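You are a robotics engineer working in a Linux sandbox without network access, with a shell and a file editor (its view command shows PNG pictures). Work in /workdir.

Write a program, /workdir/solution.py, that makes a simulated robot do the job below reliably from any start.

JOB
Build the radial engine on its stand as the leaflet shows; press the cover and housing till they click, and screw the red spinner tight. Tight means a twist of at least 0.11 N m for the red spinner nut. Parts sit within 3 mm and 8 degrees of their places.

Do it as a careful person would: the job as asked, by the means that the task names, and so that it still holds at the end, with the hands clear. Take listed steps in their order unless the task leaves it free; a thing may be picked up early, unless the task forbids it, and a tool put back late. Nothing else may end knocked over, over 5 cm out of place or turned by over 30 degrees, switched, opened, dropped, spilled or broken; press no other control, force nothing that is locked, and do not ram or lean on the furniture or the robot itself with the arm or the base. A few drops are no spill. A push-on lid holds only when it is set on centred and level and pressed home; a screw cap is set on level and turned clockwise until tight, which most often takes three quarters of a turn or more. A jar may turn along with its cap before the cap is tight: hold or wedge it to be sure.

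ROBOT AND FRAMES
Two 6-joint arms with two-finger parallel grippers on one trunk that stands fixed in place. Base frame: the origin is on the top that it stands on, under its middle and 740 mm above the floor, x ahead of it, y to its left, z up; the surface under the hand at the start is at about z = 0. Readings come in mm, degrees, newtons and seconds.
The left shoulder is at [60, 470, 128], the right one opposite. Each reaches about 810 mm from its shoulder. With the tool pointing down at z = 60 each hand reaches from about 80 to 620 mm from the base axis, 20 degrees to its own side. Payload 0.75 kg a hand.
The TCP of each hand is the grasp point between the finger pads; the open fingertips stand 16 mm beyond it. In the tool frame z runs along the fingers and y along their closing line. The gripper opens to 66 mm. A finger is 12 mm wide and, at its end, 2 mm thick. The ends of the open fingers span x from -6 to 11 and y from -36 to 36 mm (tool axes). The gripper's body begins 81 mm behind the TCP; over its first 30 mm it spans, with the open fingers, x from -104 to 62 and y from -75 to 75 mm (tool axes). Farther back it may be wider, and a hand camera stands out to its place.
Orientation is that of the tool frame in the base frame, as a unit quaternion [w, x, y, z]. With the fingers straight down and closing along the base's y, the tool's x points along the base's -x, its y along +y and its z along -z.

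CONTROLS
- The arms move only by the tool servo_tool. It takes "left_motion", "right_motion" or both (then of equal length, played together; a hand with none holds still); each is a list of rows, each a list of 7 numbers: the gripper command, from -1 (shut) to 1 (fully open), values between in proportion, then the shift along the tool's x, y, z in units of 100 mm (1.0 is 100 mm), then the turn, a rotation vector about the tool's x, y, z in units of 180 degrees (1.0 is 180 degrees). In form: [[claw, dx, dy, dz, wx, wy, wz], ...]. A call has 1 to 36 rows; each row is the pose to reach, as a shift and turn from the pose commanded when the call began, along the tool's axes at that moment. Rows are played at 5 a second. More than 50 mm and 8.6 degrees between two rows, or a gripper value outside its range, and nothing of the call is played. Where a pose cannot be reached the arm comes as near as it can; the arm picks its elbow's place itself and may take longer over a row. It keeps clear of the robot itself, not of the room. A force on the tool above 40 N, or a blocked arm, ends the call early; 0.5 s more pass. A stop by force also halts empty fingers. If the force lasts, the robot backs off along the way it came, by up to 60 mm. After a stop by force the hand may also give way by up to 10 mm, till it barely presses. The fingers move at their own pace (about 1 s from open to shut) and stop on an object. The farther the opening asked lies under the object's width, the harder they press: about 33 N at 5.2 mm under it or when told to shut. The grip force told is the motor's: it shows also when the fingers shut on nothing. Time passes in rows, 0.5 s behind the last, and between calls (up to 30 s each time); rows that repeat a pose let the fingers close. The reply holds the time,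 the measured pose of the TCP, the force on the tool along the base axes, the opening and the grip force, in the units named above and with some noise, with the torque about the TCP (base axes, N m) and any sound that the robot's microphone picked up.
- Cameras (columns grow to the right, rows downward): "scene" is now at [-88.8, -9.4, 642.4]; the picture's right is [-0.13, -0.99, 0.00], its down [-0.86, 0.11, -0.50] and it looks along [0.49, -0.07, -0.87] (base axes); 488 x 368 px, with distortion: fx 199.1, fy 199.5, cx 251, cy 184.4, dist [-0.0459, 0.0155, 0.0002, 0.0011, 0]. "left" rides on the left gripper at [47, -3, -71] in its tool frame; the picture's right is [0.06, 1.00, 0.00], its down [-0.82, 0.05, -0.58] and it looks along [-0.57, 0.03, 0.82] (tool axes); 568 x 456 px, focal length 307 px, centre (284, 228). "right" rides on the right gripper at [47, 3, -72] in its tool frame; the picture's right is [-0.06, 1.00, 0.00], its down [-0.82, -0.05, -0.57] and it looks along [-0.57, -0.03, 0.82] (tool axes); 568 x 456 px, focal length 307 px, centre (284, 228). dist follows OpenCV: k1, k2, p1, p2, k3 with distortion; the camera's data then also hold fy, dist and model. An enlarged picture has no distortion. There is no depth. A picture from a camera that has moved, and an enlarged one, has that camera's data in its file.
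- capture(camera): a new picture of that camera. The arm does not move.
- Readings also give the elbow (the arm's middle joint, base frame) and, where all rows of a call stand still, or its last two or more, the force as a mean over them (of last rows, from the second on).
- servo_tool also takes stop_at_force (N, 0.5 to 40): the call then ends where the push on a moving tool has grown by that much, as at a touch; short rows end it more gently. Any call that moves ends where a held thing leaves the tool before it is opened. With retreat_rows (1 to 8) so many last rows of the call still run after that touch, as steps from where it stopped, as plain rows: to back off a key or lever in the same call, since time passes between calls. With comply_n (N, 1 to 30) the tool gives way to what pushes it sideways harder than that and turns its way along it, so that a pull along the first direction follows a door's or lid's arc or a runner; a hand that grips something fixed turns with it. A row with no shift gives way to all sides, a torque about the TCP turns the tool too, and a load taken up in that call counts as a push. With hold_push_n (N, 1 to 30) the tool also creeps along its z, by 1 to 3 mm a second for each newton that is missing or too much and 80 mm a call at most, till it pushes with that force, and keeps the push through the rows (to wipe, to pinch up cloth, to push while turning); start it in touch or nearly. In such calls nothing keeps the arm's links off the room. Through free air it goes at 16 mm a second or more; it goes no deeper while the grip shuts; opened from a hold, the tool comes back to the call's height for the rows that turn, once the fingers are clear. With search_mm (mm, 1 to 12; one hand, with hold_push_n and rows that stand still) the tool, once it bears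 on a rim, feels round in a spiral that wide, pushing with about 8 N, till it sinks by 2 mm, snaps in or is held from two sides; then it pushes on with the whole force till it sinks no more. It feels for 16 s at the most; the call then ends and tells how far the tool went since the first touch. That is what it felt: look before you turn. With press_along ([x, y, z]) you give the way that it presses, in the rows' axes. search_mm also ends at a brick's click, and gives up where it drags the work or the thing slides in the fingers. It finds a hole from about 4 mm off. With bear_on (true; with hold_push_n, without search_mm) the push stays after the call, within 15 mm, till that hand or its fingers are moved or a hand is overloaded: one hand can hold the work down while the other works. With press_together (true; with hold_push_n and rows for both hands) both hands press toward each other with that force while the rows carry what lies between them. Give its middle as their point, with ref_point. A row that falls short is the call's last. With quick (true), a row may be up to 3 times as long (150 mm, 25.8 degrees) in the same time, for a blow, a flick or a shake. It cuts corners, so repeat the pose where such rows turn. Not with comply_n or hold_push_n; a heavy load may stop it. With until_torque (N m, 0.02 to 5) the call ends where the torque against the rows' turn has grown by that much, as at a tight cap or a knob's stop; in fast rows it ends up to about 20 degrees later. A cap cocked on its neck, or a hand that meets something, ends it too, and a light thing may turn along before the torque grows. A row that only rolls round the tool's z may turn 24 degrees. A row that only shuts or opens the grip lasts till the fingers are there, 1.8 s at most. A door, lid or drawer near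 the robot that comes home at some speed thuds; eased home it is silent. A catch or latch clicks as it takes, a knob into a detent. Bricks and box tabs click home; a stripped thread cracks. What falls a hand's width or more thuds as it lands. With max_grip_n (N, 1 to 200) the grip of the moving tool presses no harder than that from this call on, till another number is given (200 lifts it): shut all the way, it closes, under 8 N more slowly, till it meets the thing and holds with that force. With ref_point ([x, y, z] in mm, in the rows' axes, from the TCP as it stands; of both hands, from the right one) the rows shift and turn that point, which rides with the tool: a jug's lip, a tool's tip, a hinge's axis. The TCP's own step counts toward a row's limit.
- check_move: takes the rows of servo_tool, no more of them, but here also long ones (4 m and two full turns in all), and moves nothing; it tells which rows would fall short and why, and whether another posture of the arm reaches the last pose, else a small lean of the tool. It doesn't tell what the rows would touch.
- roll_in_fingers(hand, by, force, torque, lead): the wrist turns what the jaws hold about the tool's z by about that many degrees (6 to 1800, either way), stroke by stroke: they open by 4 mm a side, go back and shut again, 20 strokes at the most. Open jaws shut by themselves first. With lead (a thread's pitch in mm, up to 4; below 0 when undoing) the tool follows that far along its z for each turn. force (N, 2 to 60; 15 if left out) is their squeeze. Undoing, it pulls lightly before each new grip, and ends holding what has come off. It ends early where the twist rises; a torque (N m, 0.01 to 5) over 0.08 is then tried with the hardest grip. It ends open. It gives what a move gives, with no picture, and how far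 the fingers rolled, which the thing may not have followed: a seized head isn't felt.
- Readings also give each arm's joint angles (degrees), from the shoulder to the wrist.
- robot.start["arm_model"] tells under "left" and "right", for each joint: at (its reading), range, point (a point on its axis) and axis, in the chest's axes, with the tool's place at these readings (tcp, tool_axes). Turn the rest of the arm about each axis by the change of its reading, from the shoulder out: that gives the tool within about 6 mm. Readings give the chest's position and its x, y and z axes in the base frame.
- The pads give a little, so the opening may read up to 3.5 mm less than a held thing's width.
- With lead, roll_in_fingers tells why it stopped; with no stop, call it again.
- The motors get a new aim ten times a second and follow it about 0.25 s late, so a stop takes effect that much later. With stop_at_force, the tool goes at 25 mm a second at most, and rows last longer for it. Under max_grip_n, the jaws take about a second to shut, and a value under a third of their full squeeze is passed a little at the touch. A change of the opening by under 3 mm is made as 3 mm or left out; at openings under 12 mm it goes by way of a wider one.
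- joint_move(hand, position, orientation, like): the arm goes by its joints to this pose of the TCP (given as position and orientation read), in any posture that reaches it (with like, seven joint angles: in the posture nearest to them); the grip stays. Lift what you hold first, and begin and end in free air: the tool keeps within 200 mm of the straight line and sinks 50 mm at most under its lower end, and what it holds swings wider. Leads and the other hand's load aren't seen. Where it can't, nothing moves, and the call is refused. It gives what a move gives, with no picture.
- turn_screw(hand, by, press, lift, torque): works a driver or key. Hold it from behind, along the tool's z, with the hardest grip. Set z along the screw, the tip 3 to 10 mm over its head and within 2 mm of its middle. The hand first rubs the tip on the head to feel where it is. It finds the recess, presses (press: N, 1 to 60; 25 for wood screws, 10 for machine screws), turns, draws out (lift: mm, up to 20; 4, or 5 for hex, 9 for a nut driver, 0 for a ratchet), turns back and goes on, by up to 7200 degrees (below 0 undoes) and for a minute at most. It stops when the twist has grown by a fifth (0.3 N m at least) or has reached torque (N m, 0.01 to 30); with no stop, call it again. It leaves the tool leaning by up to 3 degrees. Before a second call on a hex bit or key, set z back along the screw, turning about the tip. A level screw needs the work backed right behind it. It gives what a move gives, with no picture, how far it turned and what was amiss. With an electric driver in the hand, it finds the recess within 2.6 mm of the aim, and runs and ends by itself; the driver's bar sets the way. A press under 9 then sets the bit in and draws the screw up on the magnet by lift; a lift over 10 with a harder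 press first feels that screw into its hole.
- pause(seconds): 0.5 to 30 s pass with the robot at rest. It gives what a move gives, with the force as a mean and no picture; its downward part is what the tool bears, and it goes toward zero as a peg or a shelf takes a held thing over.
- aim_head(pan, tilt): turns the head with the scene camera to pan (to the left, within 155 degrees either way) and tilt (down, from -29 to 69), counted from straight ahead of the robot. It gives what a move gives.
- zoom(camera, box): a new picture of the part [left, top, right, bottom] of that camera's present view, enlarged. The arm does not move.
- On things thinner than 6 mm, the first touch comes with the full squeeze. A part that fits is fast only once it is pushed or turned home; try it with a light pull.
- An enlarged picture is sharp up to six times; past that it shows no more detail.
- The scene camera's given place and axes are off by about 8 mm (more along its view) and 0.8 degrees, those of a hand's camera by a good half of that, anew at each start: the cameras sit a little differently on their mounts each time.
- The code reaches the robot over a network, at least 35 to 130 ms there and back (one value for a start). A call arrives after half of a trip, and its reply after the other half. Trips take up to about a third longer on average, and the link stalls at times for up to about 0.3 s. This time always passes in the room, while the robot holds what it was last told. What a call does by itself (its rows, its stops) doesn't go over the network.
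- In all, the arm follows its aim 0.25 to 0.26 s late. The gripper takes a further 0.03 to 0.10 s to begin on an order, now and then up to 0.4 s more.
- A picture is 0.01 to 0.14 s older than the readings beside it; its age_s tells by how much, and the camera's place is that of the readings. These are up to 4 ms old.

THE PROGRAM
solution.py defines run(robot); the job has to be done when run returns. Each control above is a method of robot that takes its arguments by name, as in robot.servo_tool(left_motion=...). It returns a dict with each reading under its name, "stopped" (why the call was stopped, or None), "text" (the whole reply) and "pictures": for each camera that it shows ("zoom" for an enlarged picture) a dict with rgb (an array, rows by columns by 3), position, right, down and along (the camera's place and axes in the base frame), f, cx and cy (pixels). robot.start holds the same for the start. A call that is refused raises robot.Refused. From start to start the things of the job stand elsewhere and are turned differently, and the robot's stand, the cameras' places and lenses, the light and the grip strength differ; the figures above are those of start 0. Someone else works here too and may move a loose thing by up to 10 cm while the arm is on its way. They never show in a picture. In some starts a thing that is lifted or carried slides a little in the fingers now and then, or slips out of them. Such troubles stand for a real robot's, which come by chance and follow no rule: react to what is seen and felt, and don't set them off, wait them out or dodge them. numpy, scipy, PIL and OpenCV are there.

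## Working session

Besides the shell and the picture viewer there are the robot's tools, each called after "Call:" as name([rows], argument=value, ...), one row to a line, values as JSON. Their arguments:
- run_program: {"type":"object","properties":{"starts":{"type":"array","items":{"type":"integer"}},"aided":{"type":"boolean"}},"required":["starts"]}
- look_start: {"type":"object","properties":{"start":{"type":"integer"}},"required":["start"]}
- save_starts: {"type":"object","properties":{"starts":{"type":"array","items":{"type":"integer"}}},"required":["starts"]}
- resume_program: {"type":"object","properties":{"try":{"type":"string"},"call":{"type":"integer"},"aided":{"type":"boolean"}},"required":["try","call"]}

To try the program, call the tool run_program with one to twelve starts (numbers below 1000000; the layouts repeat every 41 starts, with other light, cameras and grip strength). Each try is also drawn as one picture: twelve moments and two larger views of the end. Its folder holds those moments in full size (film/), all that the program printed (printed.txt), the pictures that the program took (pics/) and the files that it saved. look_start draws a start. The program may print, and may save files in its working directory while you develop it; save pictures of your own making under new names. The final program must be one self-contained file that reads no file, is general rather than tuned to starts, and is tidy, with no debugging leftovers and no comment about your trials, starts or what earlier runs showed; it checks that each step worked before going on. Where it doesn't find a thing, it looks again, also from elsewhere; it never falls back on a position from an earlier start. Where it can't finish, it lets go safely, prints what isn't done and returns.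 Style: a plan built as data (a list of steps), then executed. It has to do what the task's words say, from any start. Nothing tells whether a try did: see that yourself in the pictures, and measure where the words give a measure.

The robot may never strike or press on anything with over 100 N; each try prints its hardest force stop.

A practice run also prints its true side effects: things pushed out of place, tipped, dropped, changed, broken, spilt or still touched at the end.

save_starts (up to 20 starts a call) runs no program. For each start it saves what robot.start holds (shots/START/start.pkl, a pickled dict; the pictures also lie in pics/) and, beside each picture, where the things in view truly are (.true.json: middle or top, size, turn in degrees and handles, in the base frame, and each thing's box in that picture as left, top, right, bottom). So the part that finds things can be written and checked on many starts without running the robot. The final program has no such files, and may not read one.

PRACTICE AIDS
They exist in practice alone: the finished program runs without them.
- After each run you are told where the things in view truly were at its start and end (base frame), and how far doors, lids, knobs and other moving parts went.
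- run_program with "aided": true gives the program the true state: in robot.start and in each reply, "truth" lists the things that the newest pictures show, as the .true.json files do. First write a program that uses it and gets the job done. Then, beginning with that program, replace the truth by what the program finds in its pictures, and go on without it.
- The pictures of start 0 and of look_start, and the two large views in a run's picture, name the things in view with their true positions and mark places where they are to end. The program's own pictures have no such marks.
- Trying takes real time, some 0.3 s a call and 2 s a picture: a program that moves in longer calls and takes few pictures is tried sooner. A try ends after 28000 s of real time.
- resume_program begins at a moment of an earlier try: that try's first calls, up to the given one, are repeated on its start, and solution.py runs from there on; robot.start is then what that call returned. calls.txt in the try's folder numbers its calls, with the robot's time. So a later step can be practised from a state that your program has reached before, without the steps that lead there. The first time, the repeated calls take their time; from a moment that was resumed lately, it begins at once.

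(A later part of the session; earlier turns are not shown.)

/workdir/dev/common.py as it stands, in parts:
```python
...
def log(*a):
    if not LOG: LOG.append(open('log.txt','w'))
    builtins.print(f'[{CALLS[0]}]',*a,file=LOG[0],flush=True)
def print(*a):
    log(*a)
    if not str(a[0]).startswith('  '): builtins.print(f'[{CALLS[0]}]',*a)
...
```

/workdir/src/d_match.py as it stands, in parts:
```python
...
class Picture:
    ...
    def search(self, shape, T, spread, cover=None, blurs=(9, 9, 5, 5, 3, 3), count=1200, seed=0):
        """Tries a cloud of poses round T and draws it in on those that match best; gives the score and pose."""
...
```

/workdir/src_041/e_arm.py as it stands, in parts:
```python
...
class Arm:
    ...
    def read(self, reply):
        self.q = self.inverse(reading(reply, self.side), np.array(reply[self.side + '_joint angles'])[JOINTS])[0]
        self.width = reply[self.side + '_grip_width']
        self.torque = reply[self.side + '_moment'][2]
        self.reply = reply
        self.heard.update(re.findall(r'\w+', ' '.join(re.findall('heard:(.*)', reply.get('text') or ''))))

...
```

```bash
cd /workdir && for s in 207 217 222 224; do echo == $s; grep -n -B14 -A22 "heard: pop" runs/043_start$s/log.txt | grep -v "see_engine stand\|see_load\|see_both stand" | cut -c1-220; done; sed -n 318,345p runs/043_start253/log.txt | cut -c1-200
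```

```text
== 207
501-[620]    grip (0,) 26.3
503-[624]    held [ 3.4   5.06  0.18  0.78 -0.53 53.95] 26.3
504-[629]    home_in [ 0.33  0.35 -0.3   0.24  0.29  0.05] [-0.2 -1.9  3.6]
506-[631]    held [ 3.31  5.11  0.12  0.82 -0.53 54.96] 26.3
508-[631]    both: stand [372.28  20.82   3.29  -0.94  -0.38   0.2 ] rel [ 0.61 -1.29 14.27 -0.74  0.26 -1.11]
509-[637]    lined up [-0.06  0.19  4.63  0.63  0.    0.01]
510-[638]    sink [8.6] [ 0.7 -0.4  4.2] load z 141.5
512-[640]    held [ 3.41  5.51  0.18  1.19 -0.91 55.98] 26.3
514-[640]    both: stand [371.89  23.75   0.43  -0.03  -0.1    0.41] rel [-0.08 -0.24  6.39  0.13  0.   -1.24]
515:[641]    servo_tool SAYS ['heard: pop, pop']
516-[641]    roll (np.float64(300.6357428168667), 10) True -159.9 0.08 138.4
517-[642]       YAWS {'propeller': (89.0, 127.0), 'cover': (0.0, 80.0), 'housing': (145.0, 110.0), 'nut': (4.0, 155.0)} nut-housing 219.0
518-[644]    servo_tool SAYS ['heard: snap']
519-[644]    grip (35.8,) 35.8
521-[648]       see_seat spinner 0.72
522-[648]    seat [ 0.16 -0.29  5.74  0.44  0.15 -1.18]
523-[648] STEP screw the spinner tight t 815.6 real 1767
525-[654]    home_in [ 0.53 -0.02 -0.12  0.05  0.19  0.2 ] [ 0.9 -0.9  3.4]
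527-[657]       see_seat spinner 0.71
528-[657]    seat [ 0.22 -0.37  1.32  0.63  0.34 -3.18]
529-[658]    grip (48,) 47.9
530-[659]    roll (np.float64(-105.14750302266066), 22) True -50.7 -0.13 133.7
531-[660]    roll (np.float64(-105.36383673240988), 22) True 54.4 -0.06 133.2
532-[661]    roll (np.float64(-105.5940295977717), 22) True 160.0 -0.08 134.8
533-[663]    home_in [ 0.59 -0.45  0.04 -0.2  -0.33  0.18] [ 0.5 -0.4  2. ]
534-[664]    grip (0,) 26.0
535-[665]    roll (np.float64(320.02518065587265), 12) True -159.7 0.1 140.4
536-[666]       YAWS {'propeller': (-9.0, 127.0), 'cover': (0.0, 80.0), 'housing': (145.0, 110.0), 'nut': (42.0, 154.0)} nut-housing 257.0
537-[668]    grip (48,) 47.9
== 217
501-[598]    grip (0,) 26.6
503-[602]    held [ -3.36   4.05   0.56   0.71  -0.5  127.47] 26.6
504-[605]    home_in [ 0.06  0.57 -0.58 -0.29  0.24  0.13] [ 0.6 -0.4  2.9]
506-[607]    held [ -3.4    4.02   0.58   0.62  -0.39 127.87] 26.6
508-[607]    both: stand [366.84  20.29   0.73  -0.18   0.05   0.14] rel [ 0.41  0.04 16.95  0.29 -0.21 -0.51]
509-[611]    lined up [0.25 0.39 4.01 0.24 0.15 0.06]
510-[612]    sink [8.] [ 3.2 -6.7  9.7] load z 141.3
512-[614]    held [ -4.25   4.3    0.56   0.67  -0.47 132.08] 26.3
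514-[614]    both: stand [367.33  20.5    0.27  -0.07   0.06   0.1 ] rel [ 0.13 -0.17  6.3   0.09  0.03 -4.11]
515:[615]    servo_tool SAYS ['heard: pop']
516-[615]    roll (np.float64(311.9674000521444), 10) True -159.7 0.08 139.9
517-[616]       YAWS {'propeller': (90.0, 127.0), 'cover': (180.0, 80.0), 'housing': (-23.0, 110.0), 'nut': (-135.0, 155.0)} nut-housing 248.0
518-[618]    grip (35.9,) 35.9
520-[622]       see_seat spinner 0.72
521-[622]    seat [ 0.2  -0.06  5.06 -0.07  0.24 -3.2 ]
522-[622] STEP screw the spinner tight t 749.7 real 1703
524-[626]    home_in [ 0.34 -0.07  0.25 -0.13  0.02  0.08] [-1.3  0.9  1.6]
526-[629]       see_seat spinner 0.73
527-[629]    seat [-0.13 -0.08  1.38 -0.03  0.05 -1.38]
528-[630]    grip (48,) 48.1
529-[631]    roll (np.float64(-35.35874780846486), 22) True 88.3 -0.14 133.3
530-[632]    roll (np.float64(-35.86109780325956), 22) True 124.1 -0.08 133.1
531-[633]    roll (np.float64(-35.92900834611497), 22) True 160.1 -0.12 133.1
532-[635]    home_in [-0.4  -0.62  0.84 -0.06  0.28  0.16] [-5.3  6.2 -0.5]
533-[636]    grip (0,) 26.6
534-[637]    roll (np.float64(320.0659778354044), 12) True -159.6 0.11 136.7
535-[638]       YAWS {'propeller': (177.0, 127.0), 'cover': (179.0, 80.0), 'housing': (-24.0, 110.0), 'nut': (-97.0, 154.0)} nut-housing 287.0
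536-[640]    grip (48,) 48.5
== 222
541-[679]    home_in [-0.11 -0.6   0.21  0.05  0.05 -0.26] [ 1.9 -1.4  3.6]
542-[680]    grip (0,) 25.9
543-[681]    roll (np.float64(320.86790939935895), 12) True -159.7 0.11 137.0
544-[682]       YAWS {'propeller': (-156.0, 127.0), 'cover': (2.0, 80.0), 'housing': (110.0, 110.0), 'nut': (-74.0, 151.0)} nut-housing 176.0
545-[684]    grip (48,) 47.9
547-[686]       see_seat spinner 0.76
548-[686]    seat [-0.11 -0.03 -0.06 -0.06 -0.22 -2.53]
549-[687]    grip (48,) 47.9
550-[688]    roll (np.float64(-106.72870447252133), 22) True -54.0 -0.03 129.5
551-[689]    roll (np.float64(-106.99942147377733), 22) True 53.2 -0.1 129.9
552-[690]    roll (np.float64(-106.78863621928457), 22) True 160.0 -0.12 132.0
553-[692]    home_in [-0.24  0.3   0.27 -0.27 -0.23 -0.07] [-1.8  1.7  0.8]
554-[693]    grip (0,) 27.0
555:[694]    servo_tool SAYS ['heard: pop']
556-[694]    roll (np.float64(319.66905881858463), 12) True -159.3 0.19 132.4
557-[695]       YAWS {'propeller': (8.0, 127.0), 'cover': (1.0, 80.0), 'housing': (105.0, 110.0), 'nut': (-10.0, 150.0)} nut-housing 245.0
558-[697]    servo_tool SAYS ['heard: snap']
559-[697]    grip (48,) 47.9
561-[699]       see_seat spinner 0.73
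562-[699]    seat [-0.16 -0.29  0.22  0.45 -0.33  0.4 ]
563-[700]    grip (48,) 47.9
564-[701]    roll (np.float64(-106.57859354610326), 22) True -53.5 -0.09 125.9
565-[702]    roll (np.float64(-106.74974812996567), 22) True 52.8 -0.06 122.8
566-[703]    roll (np.float64(-107.23651716773), 22) True 160.3 -0.06 123.3
567-[705]    home_in [ 0.51  0.2  -0.2   0.39  0.07  0.17] [-1.1  0.6  1.8]
568-[706]    grip (0,) 25.9
569-[707]    push (9,) [375.33  27.24 136.24] [ 4.4 -8.3 14.3]
570-[708]    roll (25, 3.2) True 135.1 0.19 134.6
571-[709]       YAWS {'propeller': (-139.0, 127.0), 'cover': (-2.0, 80.0), 'housing': (98.0, 110.0), 'nut': (-17.0, 150.0)} nut-housing 245.0
572-[710]    roll (25, 3.2) True 109.8 -0.09 130.6
573-[711]       YAWS {'propeller': (-139.0, 127.0), 'cover': (-2.0, 80.0), 'housing': (98.0, 110.0), 'nut': (-17.0, 150.0)} nut-housing 245.0
574-[713]    grip (48,) 48.2
575-[714]    roll (np.float64(-16.877856566731428), 22) True 125.8 -0.09 127.9
576-[715]    roll (np.float64(-17.10681029586319), 22) True 142.8 -0.07 124.0
577-[716]    roll (np.float64(-17.174324411932957), 22) True 159.9 -0.04 125.6
== 224
500-[649]    grip (0,) 26.4
502-[653]    held [ 5.7   0.61  0.01 -0.02 -0.51  7.96] 26.4
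503-[657]    home_in [-0.22  0.39 -0.3   0.13 -0.1   0.17] [ 1.2 -1.3  3.4]
505-[659]    held [ 7.27  0.89  0.22  0.47 -2.81  7.34] 25.8
507-[659]    both: stand [361.26  20.25  -0.03   0.23  -0.01  -0.57] rel [-1.7  -1.1  17.96 -0.36  2.2   0.33]
508-[661]    lined up [ 0.27  0.23  4.49  0.2  -0.31 -0.02]
509-[662]    sink [8.5] [-2.3  1.9  5.2] load z 141.5
511-[664]    held [ 7.7   1.07  0.17  0.45 -2.81  7.73] 25.8
513-[664]    both: stand [361.4   19.35   0.35  -0.11  -0.11  -0.6 ] rel [-0.12  0.07  6.48 -0.06  0.19 -0.36]
514:[665]    servo_tool SAYS ['heard: pop']
515-[665]    roll (np.float64(313.16293283852724), 10) True -159.7 0.09 138.0
516-[666]       YAWS {'propeller': (-91.0, 127.0), 'cover': (0.0, 80.0), 'housing': (109.0, 110.0), 'nut': (180.0, 155.0)} nut-housing 71.0
517-[668]    servo_tool SAYS ['heard: snap']
518-[668]    grip (35.8,) 35.7
520-[672]       see_seat spinner 0.77
521-[672]    seat [ 0.4   0.31  5.62  0.24 -0.16 -0.25]
522-[672] STEP screw the spinner tight t 828.3 real 1805
524-[676]    home_in [-0.09 -0.33 -0.55 -0.25  0.52 -0.11] [ 0.  -2.   3.6]
526-[679]       see_seat spinner 0.70
527-[679]    seat [-0.14 -0.22  1.51  0.55 -0.34 -0.1 ]
528-[680]    grip (48,) 47.7
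529-[681]    roll (np.float64(-104.7679591607885), 22) True -50.6 -0.12 133.3
530-[682]    roll (np.float64(-105.31436502465088), 22) True 54.8 -0.06 136.1
531-[683]    roll (np.float64(-105.20886234442236), 22) True 159.6 -0.03 134.3
532-[689]    home_in [ 0.1  -0.57  0.13 -0.06  0.1  -0.02] [-3.7  3.2  0.7]
533-[690]    grip (0,) 25.8
534-[691]    roll (np.float64(319.8154103739819), 12) True -159.5 0.11 139.4
535-[692]       YAWS {'propeller': (-61.0, 127.0), 'cover': (0.0, 80.0), 'housing': (109.0, 110.0), 'nut': (-141.0, 154.0)} nut-housing 110.0
536-[694]    grip (48,) 47.7
[416] Trouble: the gear is not in the fingers.
[416] failed: fit gear 2
[416] STEP recover t 450.5 real 799
[419]    grip (10.0,) 9.9
[433]    found all stand [358.8   14.57   0.     0.     0.    -0.06]
[433]        gear [ 383. -259.    5.    0.    0.    0.]
[433]        gear [ 339. -397.    5.    0.    0.    0.]
[433]        gear [491. -48.   5.   0.   0.  -0.]
[433]        housing [ 515. -326.    5.    0.    0.    0.]
[433]        propeller [ 177. -264.    5.    0.    0.  128.]
[433]        spinner [212. 259.   5.   0.   0.  -0.]
[433]        true planet gear [504.0, -48.0, 12.0] [19.0, 18.0, 13.0] -136.0 tilt 0
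[433]        true planet gear [395.0, -259.0, 12.0] [19.0, 18.0, 13.0] 57.0 tilt 0
[433]        true planet gear [351.0, -398.0, 12.0] [19.0, 18.0, 13.0] -172.0 tilt 0
[433]        true wooden propeller [189.0, -264.0, 12.0] [228.0, 26.0, 14.0] 127.0 tilt 9
[433]        true blue gear housing [528.0, -327.0, 36.0] [79.0, 79.0, 63.0] -117.0 tilt 6
[433]        true red spinner nut [226.0, 263.0, 21.0] [28.0, 28.0, 31.0] -26.0 tilt 0
[433] STEP fit gear 2 t 463.6 real 823
[433]   CHOOSE gear [ 382.9  -258.88    5.      0.      0.      0.02] seat 180 right grasp 45 -10
[436]       locate gear 0.79
[436]   CHOOSE gear [ 385.41 -260.03    6.6     0.39   -0.52  -12.21] seat 180 right grasp 45 -10
[438]    home_in [-0.59  0.58  0.52 -0.17  0.06 -0.14] [0.3 0.4 2.2]
[440]    grip (0,) 17.4
[444]       see_load gear 0.76
[444]    held [-0.38 -0.64  5.09  5.44 -9.74 57.88] 17.4
[450]    home_in [ 0.26  0.08 -0.21  0.19  0.33  0.2 ] [0.2 0.5 3.3]
[452]       see_load gear 0.82
[452]    held [-0.31 -0.57  5.45  5.11 -9.6  58.26] 17.4
```

```bash
cd /workdir && cat > dev/pops.py <<'E'
import re,sys,glob,numpy as np
for d in sorted(glob.glob('runs/04*')):
    L=open(d+'/log.txt').read().split('\n'); held=None; out=[]
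    on=False
    for i,l in enumerate(L):
        if 'STEP start the spinner' in l: on=True
        if not on: continue
        m=re.search(r'held \[(.*?)\]',l)
        if m: held=np.array(m[1].split(),float)
        if '   roll (' in l and held is not None:
            a=np.radians(held[5]); x=held[0]*np.cos(a)+held[1]*np.sin(a)-3.5; y=-held[0]*np.sin(a)+held[1]*np.cos(a)
            print(d[5:],f'off {x:5.1f} {y:5.1f} z {held[2]:4.1f} tilt {np.hypot(*held[3:5]):4.1f}','POP' if 'pop' in L[i-1] else '', ' later pops',sum('pop' in x for x in L[i:])); break
E
python3 dev/pops.py | sort -k3 -n
echo; grep -c "" /dev/null; for d in runs/03[3-9]* runs/04*; do [ -f $d/log.txt ] && grep -H "thud\|leaves\|left the tool\|slip\|not in the fingers\|not held" $d/log.txt | cut -c1-200; done
```

```text
040_start137 off  -2.0   0.0 z  0.9 tilt  0.6 POP  later pops 0
042_start219 off  -1.5   0.0 z  1.6 tilt  0.2   later pops 0
043_start210 off  -1.5   0.1 z  5.3 tilt  0.7   later pops 0
042_start216 off  -1.2   0.1 z  4.3 tilt  0.8   later pops 0
041_start174 off  -1.1   0.0 z  2.0 tilt  1.7   later pops 1
041_start175 off  -0.7   0.1 z  4.6 tilt  1.5   later pops 0
041_start169 off  -0.6   0.1 z  5.3 tilt  0.2   later pops 0
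042_start212 off  -0.6   0.2 z  1.7 tilt  3.1   later pops 0
042_start214 off  -0.3   0.1 z  1.0 tilt  0.1   later pops 0
040_start131 off  -0.2   0.0 z  1.8 tilt  0.3   later pops 0
042_start223 off  -0.1  -0.0 z  1.2 tilt  0.3   later pops 0
040_start138 off  -0.0   0.0 z  6.1 tilt  0.9   later pops 0
040_start127 off   0.2  -0.0 z  2.9 tilt  1.4   later pops 0
041_start167 off   0.2   0.1 z  3.4 tilt  0.3   later pops 0
042_start218 off   0.3   0.0 z  1.4 tilt  1.1   later pops 0
043_start253 off   0.3   0.1 z  2.2 tilt  0.3   later pops 0
041_start170 off   0.4   0.0 z  1.9 tilt  0.3   later pops 0
041_start182 off   0.4   0.0 z  1.9 tilt  0.2   later pops 0
043_start209 off   0.4   0.1 z  3.1 tilt  0.3   later pops 0
041_start166 off   0.5   0.2 z  1.2 tilt  0.2   later pops 0
042_start174 off   0.5   0.1 z  2.0 tilt  0.4   later pops 0
041_start139 off   0.6   0.1 z  4.7 tilt  0.4   later pops 0
041_start177 off   0.6   0.3 z  2.5 tilt  1.1   later pops 0
043_start246 off   0.6  -0.1 z  3.7 tilt  0.4   later pops 0
040_start140 off   0.7   0.1 z  2.4 tilt  0.2   later pops 2
040_start132 off   0.8   0.0 z  0.9 tilt  0.2   later pops 0
041_start171 off   0.8   0.1 z  3.0 tilt  0.3   later pops 0
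043_start215 off   0.8   0.0 z  3.4 tilt  2.1   later pops 0
043_start220 off   0.8   0.0 z  4.3 tilt  0.7   later pops 0
040_start126 off   0.9   0.3 z  2.2 tilt  0.9   later pops 0
040_start139 off   0.9   0.1 z  4.7 tilt  2.1   later pops 0
043_start247 off   0.9  -0.1 z  2.0 tilt  0.2   later pops 0
042_start206 off   1.0  -0.1 z  2.4 tilt  0.3   later pops 0
043_start222 off   1.0   0.1 z  2.8 tilt  0.8   later pops 1
040_start142 off   1.1   0.1 z  2.9 tilt  0.4 POP  later pops 0
042_start221 off   1.1   0.2 z  4.6 tilt  0.5   later pops 0
042_start205 off   1.3   0.1 z  1.1 tilt  0.5   later pops 0
042_start208 off   1.4   0.1 z  3.0 tilt  0.7 POP  later pops 0
043_start213 off   1.4  -0.2 z  2.0 tilt  0.1   later pops 0
040_start124 off   1.7  -0.0 z  3.1 tilt  0.2   later pops 0
040_start125 off   1.7   0.4 z  1.8 tilt  0.7 POP  later pops 0
041_start176 off   1.7  -0.0 z  1.2 tilt  0.4   later pops 0
042_start211 off   1.8   0.1 z  3.2 tilt  0.2 POP  later pops 0
041_start140 off   1.9  -0.0 z  2.1 tilt  1.5 POP  later pops 0
040_start123 off   2.0   0.1 z  0.1 tilt  0.4 POP  later pops 0
043_start217 off   2.5   0.3 z  0.6 tilt  0.8 POP  later pops 0
043_start207 off   3.0   0.3 z  0.2 tilt  1.5 POP  later pops 0
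043_start224 off   4.3   0.0 z  0.2 tilt  2.8 POP  later pops 0

0
runs/036_start89/log.txt:[207] Trouble: the cylinder is not held properly.
runs/036_start89/log.txt:[251] Trouble: the cylinder is not held properly.
runs/036_start89/log.txt:[286] Trouble: the cylinder is not in the fingers.
runs/036_start89/log.txt:[363] Trouble: the cylinder is not held properly.
runs/038_start86/log.txt:[789]    servo_tool SAYS ['stopped in row 8 (left hand): the held thing left the tool; the commanded pose is now the measured one']
runs/041_start140/log.txt:[91] Trouble: the cylinder is not in the fingers.
runs/041_start170/log.txt:[502]    servo_tool SAYS ['stopped in row 9 (right hand): the held thing left the tool; the commanded pose is now the measured one']
runs/041_start175/log.txt:[694]    servo_tool SAYS ['stopped in row 2 (right hand): the held thing left the tool; the commanded pose is now the measured one']
runs/042_start174/log.txt:[459]    joint_move SAYS ['stopped (right hand): the held thing left the tool; the commanded pose is now the measured one']
runs/042_start174/log.txt:[461] Trouble: the gear is not in the fingers.
runs/042_start208/log.txt:[237] Trouble: the cylinder is not in the fingers.
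runs/042_start212/log.txt:[478]    servo_tool SAYS ['stopped in row 1 (right hand): the held thing left the tool; the commanded pose is now the measured one']
runs/042_start223/log.txt:[553]    joint_move SAYS ['stopped (right hand): the held thing left the tool; the commanded pose is now the measured one']
runs/042_start223/log.txt:[555] Trouble: the gear is not in the fingers.
runs/043_start253/log.txt:[416] Trouble: the gear is not in the fingers.
```

```bash
cd /workdir && grep -n "Trouble\|failed\|put down\|SAYS.*left the" runs/041_start174/log.txt runs/041_start170/log.txt runs/041_start175/log.txt runs/038_start86/log.txt runs/041_start140/log.txt runs/042_start208/log.txt | cut -c1-200; echo; grep -B14 -A22 "left the tool" runs/041_start170/log.txt | grep -v "see_engine stand\|see_load\|see_both stand" | cut -c1-200;  grep -B10 -A6 "left the tool" runs/041_start175/log.txt | grep -v "see_engine stand\|see_load\|see_both stand" | cut -c1-200
```

```text
runs/041_start174/log.txt:24:[52] Trouble: the cylinder is not where it was.
runs/041_start174/log.txt:25:[52] failed: fit cylinder 1
runs/041_start174/log.txt:241:[341] Trouble: the cylinder has turned in the fingers.
runs/041_start174/log.txt:242:[341] failed: fit cylinder 6
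runs/041_start174/log.txt:247:[351] put down cylinder [ 240.05 -118.57    5.      0.      0.    -40.25]
runs/041_start174/log.txt:308:[419] Trouble: the cylinder has turned in the fingers.
runs/041_start174/log.txt:309:[419] failed: fit cylinder 7
runs/041_start174/log.txt:314:[429] put down cylinder [241.01 113.82   5.     0.     0.    19.81]
runs/041_start174/log.txt:573:[745] Trouble: the gear does not find its way in.
runs/041_start174/log.txt:574:[745] failed: fit gear 4
runs/041_start174/log.txt:579:[756] put down gear [239.33 108.91   5.     0.     0.    40.66]
runs/041_start174/log.txt:707:[935] Trouble: the spinner has turned in the fingers.
runs/041_start174/log.txt:708:[935] failed: start the spinner on its thread
runs/041_start174/log.txt:726:[949] put down spinner [240.74 113.35   5.     0.     0.     0.24]
runs/041_start174/log.txt:742:[967] Trouble: the spinner is not where it was.
runs/041_start174/log.txt:743:[967] failed: start the spinner on its thread
runs/041_start174/log.txt:761:[986] Trouble: the stand cannot be made out.
runs/041_start174/log.txt:762:[986] failed: recover
runs/041_start174/log.txt:764:[986] Trouble: no loose spinner is in sight.
runs/041_start174/log.txt:765:[986] failed: start the spinner on its thread
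runs/041_start174/log.txt:786:[1004] Trouble: the spinner is not where it was.
runs/041_start174/log.txt:787:[1004] failed: start the spinner on its thread
runs/041_start174/log.txt:816:[1029] Trouble: the spinner is not where it was.
runs/041_start174/log.txt:817:[1029] failed: start the spinner on its thread
runs/041_start174/log.txt:846:[1054] Trouble: the spinner is not where it was.
runs/041_start174/log.txt:847:[1054] failed: start the spinner on its thread
runs/041_start170/log.txt:356:[502]    servo_tool SAYS ['stopped in row 9 (right hand): the held thing left the tool; the commanded pose is now the measured one']
runs/041_start170/log.txt:357:[502] Trouble: the right arm stopped on its way.
runs/041_start170/log.txt:358:[502] failed: fit gear 1
runs/041_start175/log.txt:505:[694]    servo_tool SAYS ['stopped in row 2 (right hand): the held thing left the tool; the commanded pose is now the measured one']
runs/038_start86/log.txt:117:[789]    servo_tool SAYS ['stopped in row 8 (left hand): the held thing left the tool; the commanded pose is now the measured one']
runs/038_start86/log.txt:135:[806] Trouble: the fingers have missed the spinner.
runs/038_start86/log.txt:136:[806] failed: screw the spinner tight
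runs/038_start86/log.txt:152:[838] Trouble: the spinner cannot be made out.
runs/038_start86/log.txt:153:[838] failed: screw the spinner tight
runs/038_start86/log.txt:166:[866] Trouble: the stand cannot be made out.
runs/038_start86/log.txt:167:[866] failed: screw the spinner tight
runs/038_start86/log.txt:182:[898] Trouble: the spinner cannot be made out.
runs/038_start86/log.txt:183:[898] failed: screw the spinner tight
runs/038_start86/log.txt:198:[924] Trouble: the spinner cannot be made out.
runs/038_start86/log.txt:199:[924] failed: screw the spinner tight
runs/038_start86/log.txt:212:[956] Trouble: the stand cannot be made out.
runs/038_start86/log.txt:213:[956] failed: screw the spinner tight
runs/041_start140/log.txt:51:[91] Trouble: the cylinder is not in the fingers.
runs/041_start140/log.txt:52:[91] failed: fit cylinder 2
runs/042_start208/log.txt:164:[237] Trouble: the cylinder is not in the fingers.
runs/042_start208/log.txt:165:[237] failed: fit cylinder 5

[480]    home_in [-0.28  0.03 -1.01  0.25 -0.13  0.06] [0.  0.9 2.5]
[482]    push (10,) [368.43  10.13  79.97] [-0.5  1.3 11.7]
[483]    push (16,) [368.59  10.2   79.91] [-1.5 -0.7 18.6]
[484]    servo_tool SAYS ['heard: snap']
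[484]    push (22,) [368.59  10.26  79.31] [-3.2 -4.1 25.7]
[486]    grip (44.7,) 44.5
[488] STEP fit gear 1 t 489.8 real 726
[488]   CHOOSE gear [ 310.01 -305.15    5.      0.      0.      0.03] seat 180 right grasp 75 -10
[491]       locate gear 0.70
[491]   CHOOSE gear [ 312.23 -305.38    7.48    0.74   -0.77   -3.7 ] seat 180 right grasp 75 -10
[495]    home_in [ 0.31  0.07  0.07 -0.18  0.05 -0.2 ] [-0.4  0.2  2.3]
[497]    grip (0,) 17.1
[501]    held [-0.02 -0.49  5.47  6.69 -9.7  79.19] 17.1
[502]    servo_tool SAYS ['stopped in row 9 (right hand): the held thing left the tool; the commanded pose is now the measured one']
[502] Trouble: the right arm stopped on its way.
[502] failed: fit gear 1
[502] STEP recover t 506.8 real 743
[505]    grip (10.0,) 10.1
[519]    found all stand [367.72  10.48   0.     0.     0.    -0.2 ]
[519]        gear [ 515. -277.    5.    0.    0.   -0.]
[519]        gear [ 296. -267.    5.    0.    0.    0.]
[519]        gear [ 455. -420.    5.    0.    0.    0.]
[519]        gear [481.  71.   5.   0.   0.   0.]
[519]        housing [ 408. -315.    5.    0.    0.    0.]
[519]        propeller [ 232. -185.    5.    0.    0.   22.]
[519]        spinner [199. 123.   5.   0.   0.   0.]
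[519]        true planet gear [485.0, 76.0, 12.0] [19.0, 18.0, 13.0] -135.0 tilt 0
[519]        true planet gear [301.0, -263.0, 12.0] [19.0, 18.0, 13.0] -40.0 tilt 0
[519]        true planet gear [464.0, -419.0, 10.0] [19.0, 18.0, 13.0] 70.0 tilt 33
[519]        true wooden propeller [236.0, -181.0, 12.0] [228.0, 26.0, 14.0] 21.0 tilt 0
[519]        true blue gear housing [412.0, -311.0, 37.0] [79.0, 79.0, 63.0] 150.0 tilt 0
[519]        true red spinner nut [203.0, 128.0, 21.0] [28.0, 28.0, 31.0] 106.0 tilt 0
[519] STEP fit gear 1 t 516.2 real 757
[519]   CHOOSE gear [ 515.31 -277.48    5.      0.      0.     -0.03] seat 180 right grasp 0 -10
[522]       locate gear 0.78
[522]   CHOOSE gear [ 518.57 -280.05    6.91   -1.65   27.78   -7.56] seat 180 right grasp 45 -26
[678] The spinner took 0.21 N m.
[680]    grip (36.1,) 36.2
[682] STEP press the housing till it clicks t 755.0 real 1301
[682] STEP set the propeller straight t 755.0 real 1301
[684]       see_propeller propeller 0.88
[684]    propeller -57.32860005581769
[685]       YAWS {'propeller': (-148.0, 127.0), 'cover': (87.0, 80.0), 'housing': (-68.0, 110.0), 'nut': (148.0, 150.0)} nut-housing 216.0
[691]    home_in [ 0.21 -0.55 -0.61 -0.08 -0.03  0.07] [0.3 2.  3.6]
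[694]    servo_tool SAYS ['stopped in row 2 (right hand): the held thing left the tool; the commanded pose is now the measured one']
[694]    grip (26,) 24.8
[696]    grip (34.7,) 34.7
[700]       see_propeller propeller 0.92
[700]    propeller -7.609600538400514
[701]       YAWS {'propeller': (-98.0, 127.0), 'cover': (87.0, 80.0), 'housing': (-68.0, 110.0), 'nut': (148.0, 150.0)} nut-housing 216.0
```

```bash
cd /workdir && awk '/STEP start the spinner/{f=1} f' runs/041_start174/log.txt | grep -v "see_engine stand\|see_load\|see_both stand" | cut -c1-200 | head -90
```

```text
[894] STEP start the spinner on its thread t 914.8 real 1359
[894]   CHOOSE spinner [223.71 388.6    5.     0.     0.    -0.04] seat 0 left grasp 0 0
[899]       locate spinner 0.87
[899]   CHOOSE spinner [224.37 389.39   5.85  -0.12  -0.37   7.08] seat 0 left grasp 0 0
[903]    home_in [ 0.56 -0.06 -0.13  0.01  0.3   0.09] [ 0.2 -1.7  3. ]
[905]    grip (0,) 26.9
[909]    held [ 3.45 -0.37  2.66 -0.1   0.01 -7.3 ] 26.9
[921]    home_in [ 0.01  0.26  0.58 -0.13 -0.13 -0.2 ] [-1.9  2.8 -0.1]
[923]    held [ 2.42 -0.27  2.03 -0.97  1.4  -6.41] 26.9
[923]    both: stand [370.54  22.71   0.37   0.35  -0.07   0.61] rel [ 0.97  0.8  16.09  0.59 -1.49 -0.58]
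[927]    lined up [-0.04 -0.16  7.07  0.55 -1.24  0.03]
[928]    sink [11.1] [ 1.2 -1.4  9.7] load z 141.1
[929]    push (5,) [370.71  20.   142.99] [ 4.1 -7.4 12.7]
[930]    roll (np.float64(298.19498032710567), 10) True -160.0 0.14 141.3
[931]       YAWS {'propeller': (90.0, 127.0), 'cover': (1.0, 80.0), 'housing': (119.0, 110.0), 'nut': (48.0, 155.0)} nut-housing 289.0
[934]    held [ 2.67 -0.04 11.57  1.67 -8.14 -4.21] 26.6
[934]    both: stand [370.28  22.39   0.37  -0.08   0.22   0.57] rel [-0.83 -1.83 -4.79 -4.89  7.57 59.19]
[935] Trouble: the spinner has turned in the fingers.
[935] failed: start the spinner on its thread
[935] STEP recover t 971.1 real 1464
[937]    joint_move SAYS ['stops so far: 1, the hardest at 40 N', 'stopped (left hand): the force on the tool passed its limit at 40 N (the readings are from after the stop); the commanded pose is now
[938]    servo_tool SAYS ['heard: pop, pop', 'stops so far: 1, the hardest at 40 N']
[939]    joint_move SAYS ['stops so far: 1, the hardest at 40 N']
[940]    joint_move SAYS ['stops so far: 1, the hardest at 40 N']
[941]    joint_move SAYS ['stops so far: 1, the hardest at 40 N']
[942]    joint_move SAYS ['stops so far: 1, the hardest at 40 N']
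[943]    joint_move SAYS ['stops so far: 1, the hardest at 40 N']
[944]    joint_move SAYS ['stops so far: 1, the hardest at 40 N']
[944]    home_in [-1.21  0.75 -0.7   0.12 -0.13  0.16] [-4.4  0.8  5.1]
[945]    joint_move SAYS ['stops so far: 1, the hardest at 40 N']
[945]    sink [10.] [-2.3  0.1  2.9] load z 3.3
[946]    joint_move SAYS ['stops so far: 1, the hardest at 40 N']
[947]    servo_tool SAYS ['stops so far: 1, the hardest at 40 N']
[947]    grip (33.4,) 33.3
[948]    joint_move SAYS ['stops so far: 1, the hardest at 40 N']
[949]    joint_move SAYS ['stops so far: 1, the hardest at 40 N']
[949] put down spinner [240.74 113.35   5.     0.     0.     0.24]
[950]    joint_move SAYS ['stops so far: 1, the hardest at 40 N']
[951]    servo_tool SAYS ['stops so far: 1, the hardest at 40 N']
[952]    aim_head SAYS ['stops so far: 1, the hardest at 40 N']
[961]    found all stand [382.32  11.35   0.     0.     0.     6.81]
[961]        spinner [209. 117.   5.   0.   0.   0.]
[961]        true wooden propeller [232.0, 111.0, 26.0] [228.0, 26.0, 14.0] 87.0 tilt 112
[961]        true crankcase cover [282.0, 111.0, 47.0] [90.0, 90.0, 25.0] 85.0 tilt 112
[961]        true blue gear housing [253.0, 111.0, 35.0] [79.0, 79.0, 63.0] -61.0 tilt 112
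[961]        true red spinner nut [211.0, 112.0, 18.0] [28.0, 28.0, 31.0] 97.0 tilt 112
[961] STEP start the spinner on its thread t 994.3 real 1542
[961]   CHOOSE spinner [208.7  116.75   5.     0.     0.     0.03] seat 0 left grasp 30 0
[962]    servo_tool SAYS ['stops so far: 1, the hardest at 40 N']
[964]       locate spinner 0.31
[965]    servo_tool SAYS ['stops so far: 1, the hardest at 40 N']
[967]       locate spinner 0.34
[967] Trouble: the spinner is not where it was.
[967] failed: start the spinner on its thread
[967] STEP recover t 1007.5 real 1553
[968]    joint_move SAYS ['stops so far: 1, the hardest at 40 N']
[969]    joint_move SAYS ['stops so far: 1, the hardest at 40 N']
[970]    servo_tool SAYS ['stops so far: 1, the hardest at 40 N']
[970]    grip (56.4,) 56.3
[971]    joint_move SAYS ['stops so far: 1, the hardest at 40 N']
[972]    joint_move SAYS ['stops so far: 1, the hardest at 40 N']
[973]    joint_move SAYS ['stops so far: 1, the hardest at 40 N']
[974]    servo_tool SAYS ['stops so far: 1, the hardest at 40 N']
[975]    aim_head SAYS ['stops so far: 1, the hardest at 40 N']
[984]    found {'spinner': 1} stand [382.22  11.06   0.     0.     0.     6.74]
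[984]        true wooden propeller [232.0, 111.0, 26.0] [228.0, 26.0, 14.0] 87.0 tilt 112
[984]        true crankcase cover [282.0, 111.0, 47.0] [90.0, 90.0, 25.0] 85.0 tilt 112
[984]        true blue gear housing [253.0, 111.0, 35.0] [79.0, 79.0, 63.0] -61.0 tilt 112
[984]        true red spinner nut [211.0, 112.0, 18.0] [28.0, 28.0, 31.0] 97.0 tilt 112
[986] Trouble: the stand cannot be made out.
[986] failed: recover
[986] STEP start the spinner on its thread t 1018.6 real 1570
[986] Trouble: no loose spinner is in sight.
[986] failed: start the spinner on its thread
[986] STEP recover t 1018.6 real 1570
[987]    aim_head SAYS ['stops so far: 1, the hardest at 40 N']
[996]    found {'spinner': 1} stand [381.04  10.7    0.     0.     0.     6.7 ]
[996]        true wooden propeller [232.0, 111.0, 26.0] [228.0, 26.0, 14.0] 87.0 tilt 112
[996]        true crankcase cover [282.0, 111.0, 47.0] [90.0, 90.0, 25.0] 85.0 tilt 112
[996]        true blue gear housing [253.0, 111.0, 35.0] [79.0, 79.0, 63.0] -61.0 tilt 112
[996]        true red spinner nut [211.0, 112.0, 18.0] [28.0, 28.0, 31.0] 97.0 tilt 112
[997]    servo_tool SAYS ['stops so far: 1, the hardest at 40 N']
[998]    found all stand [381.04  10.7    0.     0.     0.     6.7 ]
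[998]        spinner [211. 118.   5.   0.   0.  -0.]
[998]        true wooden propeller [232.0, 111.0, 26.0] [228.0, 26.0, 14.0] 87.0 tilt 112
[998]        true crankcase cover [282.0, 111.0, 47.0] [90.0, 90.0, 25.0] 85.0 tilt 112
[998]        true blue gear housing [253.0, 111.0, 35.0] [79.0, 79.0, 63.0] -61.0 tilt 112
[998]        true red spinner nut [211.0, 112.0, 18.0] [28.0, 28.0, 31.0] 97.0 tilt 112
[998] STEP start the spinner on its thread t 1029.6 real 1581
[998]   CHOOSE spinner [210.9  118.5    5.     0.     0.    -0.12] seat 0 left grasp 30 0
```

```bash
cd /workdir && cat > dev/slides.py <<'E'
import re,sys,glob,numpy as np
n=0
for d in sorted(glob.glob('runs/04*')):
    L=open(d+'/log.txt').read().split('\n'); kind=None; seq=[]; out=[]
    for i,l in enumerate(L):
        m=re.search(r'CHOOSE (\w+)',l)
        if m: kind=m[1]; seq=[]
        if ' sink ' in l: seq=None
        m=re.search(r'\[(\d+)\].*held \[(.*?)\]',l)
        if m and seq is not None:
            seq.append(np.array(m[2].split(),float))
            if len(seq)==2:
                n+=1
                dd=seq[1]-seq[0]
                if np.linalg.norm(dd[:3])>1.5 or np.linalg.norm(dd[3:5])>5: out.append(f'{kind}@{m[1]} {dd.round(1)}')
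    if out: print(d[5:],*out,sep='\n    ')
print(n)
E
python3 dev/slides.py
```

```text
040_start123
    cylinder@66 [-0.000e+00 -6.000e-01  3.000e-01 -0.000e+00  9.600e+00  3.596e+02]
    cylinder@134 [  0.    1.    0.5   0.5 -14.5 359.2]
    cylinder@251 [ 1.000e-01  8.000e-01  5.000e-01 -5.870e+01 -1.470e+01  3.529e+02]
    cylinder@287 [  1.3   1.6  -0.9  -8.1 -19.   -3.8]
040_start124
    cylinder@66 [ 1.000e-01  6.000e-01  2.000e-01  6.000e-01 -9.500e+00  3.595e+02]
    cylinder@161 [-1.5 -0.1  0.9  1.8  0.3  0.2]
    cylinder@233 [  -0.     1.2    0.5  -54.4   17.6 -353. ]
    cylinder@304 [-1.400e+00 -0.000e+00  9.000e-01 -5.760e+01 -1.000e-01  3.551e+02]
    cylinder@358 [  0.1  -1.    2.2 -14.6   0.1   0. ]
    gear@634 [  1.4   0.8   2.3   4.6 -10.6  -0.8]
040_start125
    cylinder@393 [-0.1 -0.5  0.5 -0.4 -9.2  1.2]
040_start127
    cylinder@198 [ 0.000e+00 -2.000e-01 -1.000e-01  5.930e+01 -2.200e+00 -3.549e+02]
040_start131
    cylinder@234 [ 0.000e+00  0.000e+00  1.000e-01 -5.800e+01 -1.400e+00  3.552e+02]
040_start132
    gear@489 [  0.8   0.1   4.9   0.4 -12.5   1.1]
040_start137
    cylinder@66 [ 0.1 -1.3  0.6 -0.2 22.7 -1.2]
    cylinder@281 [ 0.000e+00 -0.000e+00  0.000e+00  8.100e+01  2.000e-01  3.507e+02]
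040_start138
    cylinder@65 [ 0.1 -1.4  0.6 -0.2 19.  -1. ]
    cylinder@212 [ 1.000e-01 -0.000e+00  0.000e+00 -5.940e+01 -1.100e+00  3.549e+02]
    gear@514 [-0.3  1.   1.3  4.5 -5.2 -0.7]
040_start139
    cylinder@218 [-1.7  0.   1.   1.8 -1.2  0.7]
040_start142
    cylinder@194 [-0.2 -1.3  0.6 -1.1 20.6 -4.1]
041_start140
    cylinder@320 [  -1.4    0.     0.8   56.2    0.4 -355.4]
041_start166
    cylinder@100 [  0.2   1.    0.2  -0.2 -13.1  -0.7]
    cylinder@250 [-1.80e+00  1.00e-01  1.00e+00  5.78e+01  1.40e+00 -3.55e+02]
    gear@419 [ 0.1 -0.   2.8 -0.4  0.7 -0.8]
041_start167
    cylinder@180 [ 0.2 -1.1  0.5 -0.7 13.2 -1. ]
041_start169
    cylinder@230 [ 1.000e-01 -0.000e+00  0.000e+00 -5.770e+01  1.200e+00  3.552e+02]
041_start170
    cylinder@165 [ -0.2   0.2   6.4  -5.3 -23.2  -2.3]
    cylinder@202 [-1.5  0.   1.   1.6 -0.5  0.4]
    cylinder@292 [-1.5  0.   1.   1.8 -0.2  0.3]
041_start171
    cylinder@207 [-1.3  0.   0.9  1.7  0.   0.3]
041_start174
    cylinder@232 [-1.700e+00  1.000e-01  1.000e+00  5.670e+01  1.900e+00 -3.552e+02]
    cylinder@294 [-1.6  0.7  1.8  2.5 -9.1 -0.4]
    cylinder@322 [-1.4  0.   0.8  1.7 -0.7  0.4]
    cylinder@419 [ 0.   1.6  0.9 16.4  0.2 -2.6]
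    cylinder@459 [ 0.2  0.5  0.4  0.  -6.8 -1.2]
    gear@603 [-0.6  1.   2.4  9.6 -6.1 -4.5]
041_start176
    cylinder@209 [-1.3 -0.   0.8  1.6  0.   0.2]
    gear@474 [ 0.4  1.4  2.1  5.3 -9.1 -0.7]
041_start177
    cylinder@269 [ 2.000e-01  0.000e+00 -0.000e+00  5.830e+01 -3.100e+00 -3.551e+02]
041_start182
    gear@479 [  1.4   0.5   1.9   1.9 -10.   -0.5]
042_start174
    cylinder@124 [ 1.000e-01 -1.900e+00  9.000e-01  9.000e-01 -2.760e+01 -3.578e+02]
042_start206
    gear@516 [-0.   0.8  1.6  5.2 -7.6 -0.5]
042_start208
    cylinder@100 [ 2.00e-01  1.00e-01  1.00e-01 -1.40e+00 -1.10e+01  3.59e+02]
    cylinder@140 [ 0.1 -1.1  0.5 -0.1 17.8 -0.8]
042_start211
    cylinder@66 [ 0.  -1.2  0.7 -0.1 20.8 -1.2]
    cylinder@179 [ 0.  -1.2  0.5 -0.2 14.1 -0.5]
    cylinder@288 [   0.    -1.4    0.8   56.1  -21.7 -351.9]
042_start212
    cylinder@313 [ 0.000e+00 -6.000e-01  3.000e-01  5.730e+01 -9.800e+00 -3.541e+02]
042_start216
    cylinder@64 [ 0.000e+00 -1.200e+00  6.000e-01 -1.000e-01  1.950e+01  3.589e+02]
    cylinder@136 [ 0.   0.3  0.2 -0.  -6.1 -0.6]
    gear@472 [  1.1  -0.1   2.2  -2.  -11.1   0.1]
042_start221
    cylinder@132 [ 0.1 -0.8  0.4 -0.2 11.5 -0.4]
    gear@468 [-0.5 -1.   5.4 -0.5 -0.2  1.5]
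042_start223
    cylinder@211 [ 0.000e+00 -0.000e+00  1.000e-01 -5.720e+01 -1.000e+00  3.553e+02]
    gear@480 [ 1.2 -0.4 -0.  -1.8 -7.2  0.1]
    gear@590 [ 1.   0.1  0.4 -2.5 -9.2  0.6]
043_start210
    cylinder@101 [ 0.  -0.8  0.5 -0.  14.5 -0.6]
    gear@502 [-0.4 -0.3  2.4 -0.7  1.7  0. ]
043_start213
    cylinder@176 [ 0.   0.6  0.3 -0.1 -8.7 -0.2]
043_start215
    cylinder@244 [ 1.000e-01 -0.000e+00 -0.000e+00 -5.770e+01 -8.000e-01  3.552e+02]
043_start217
    cylinder@190 [ 0.1 -0.8  0.4 -0.1 11.6 -0.1]
    housing@527 [-0.8  0.1  2.6  0.1  1.4 -1.6]
043_start220
    cylinder@66 [  0.    1.    0.5   0.  -16.  359.3]
    cylinder@108 [ 0.   0.5  0.3 -0.1 -8.6 -0.2]
    cylinder@222 [ 1.000e-01 -1.300e+00  8.000e-01  5.700e+01 -2.230e+01 -3.515e+02]
043_start224
    spinner@659 [ 1.6  0.3  0.2  0.5 -2.3 -0.6]
043_start247
    gear@453 [  0.9   1.1   0.8   2.2 -12.    0.1]
733
```

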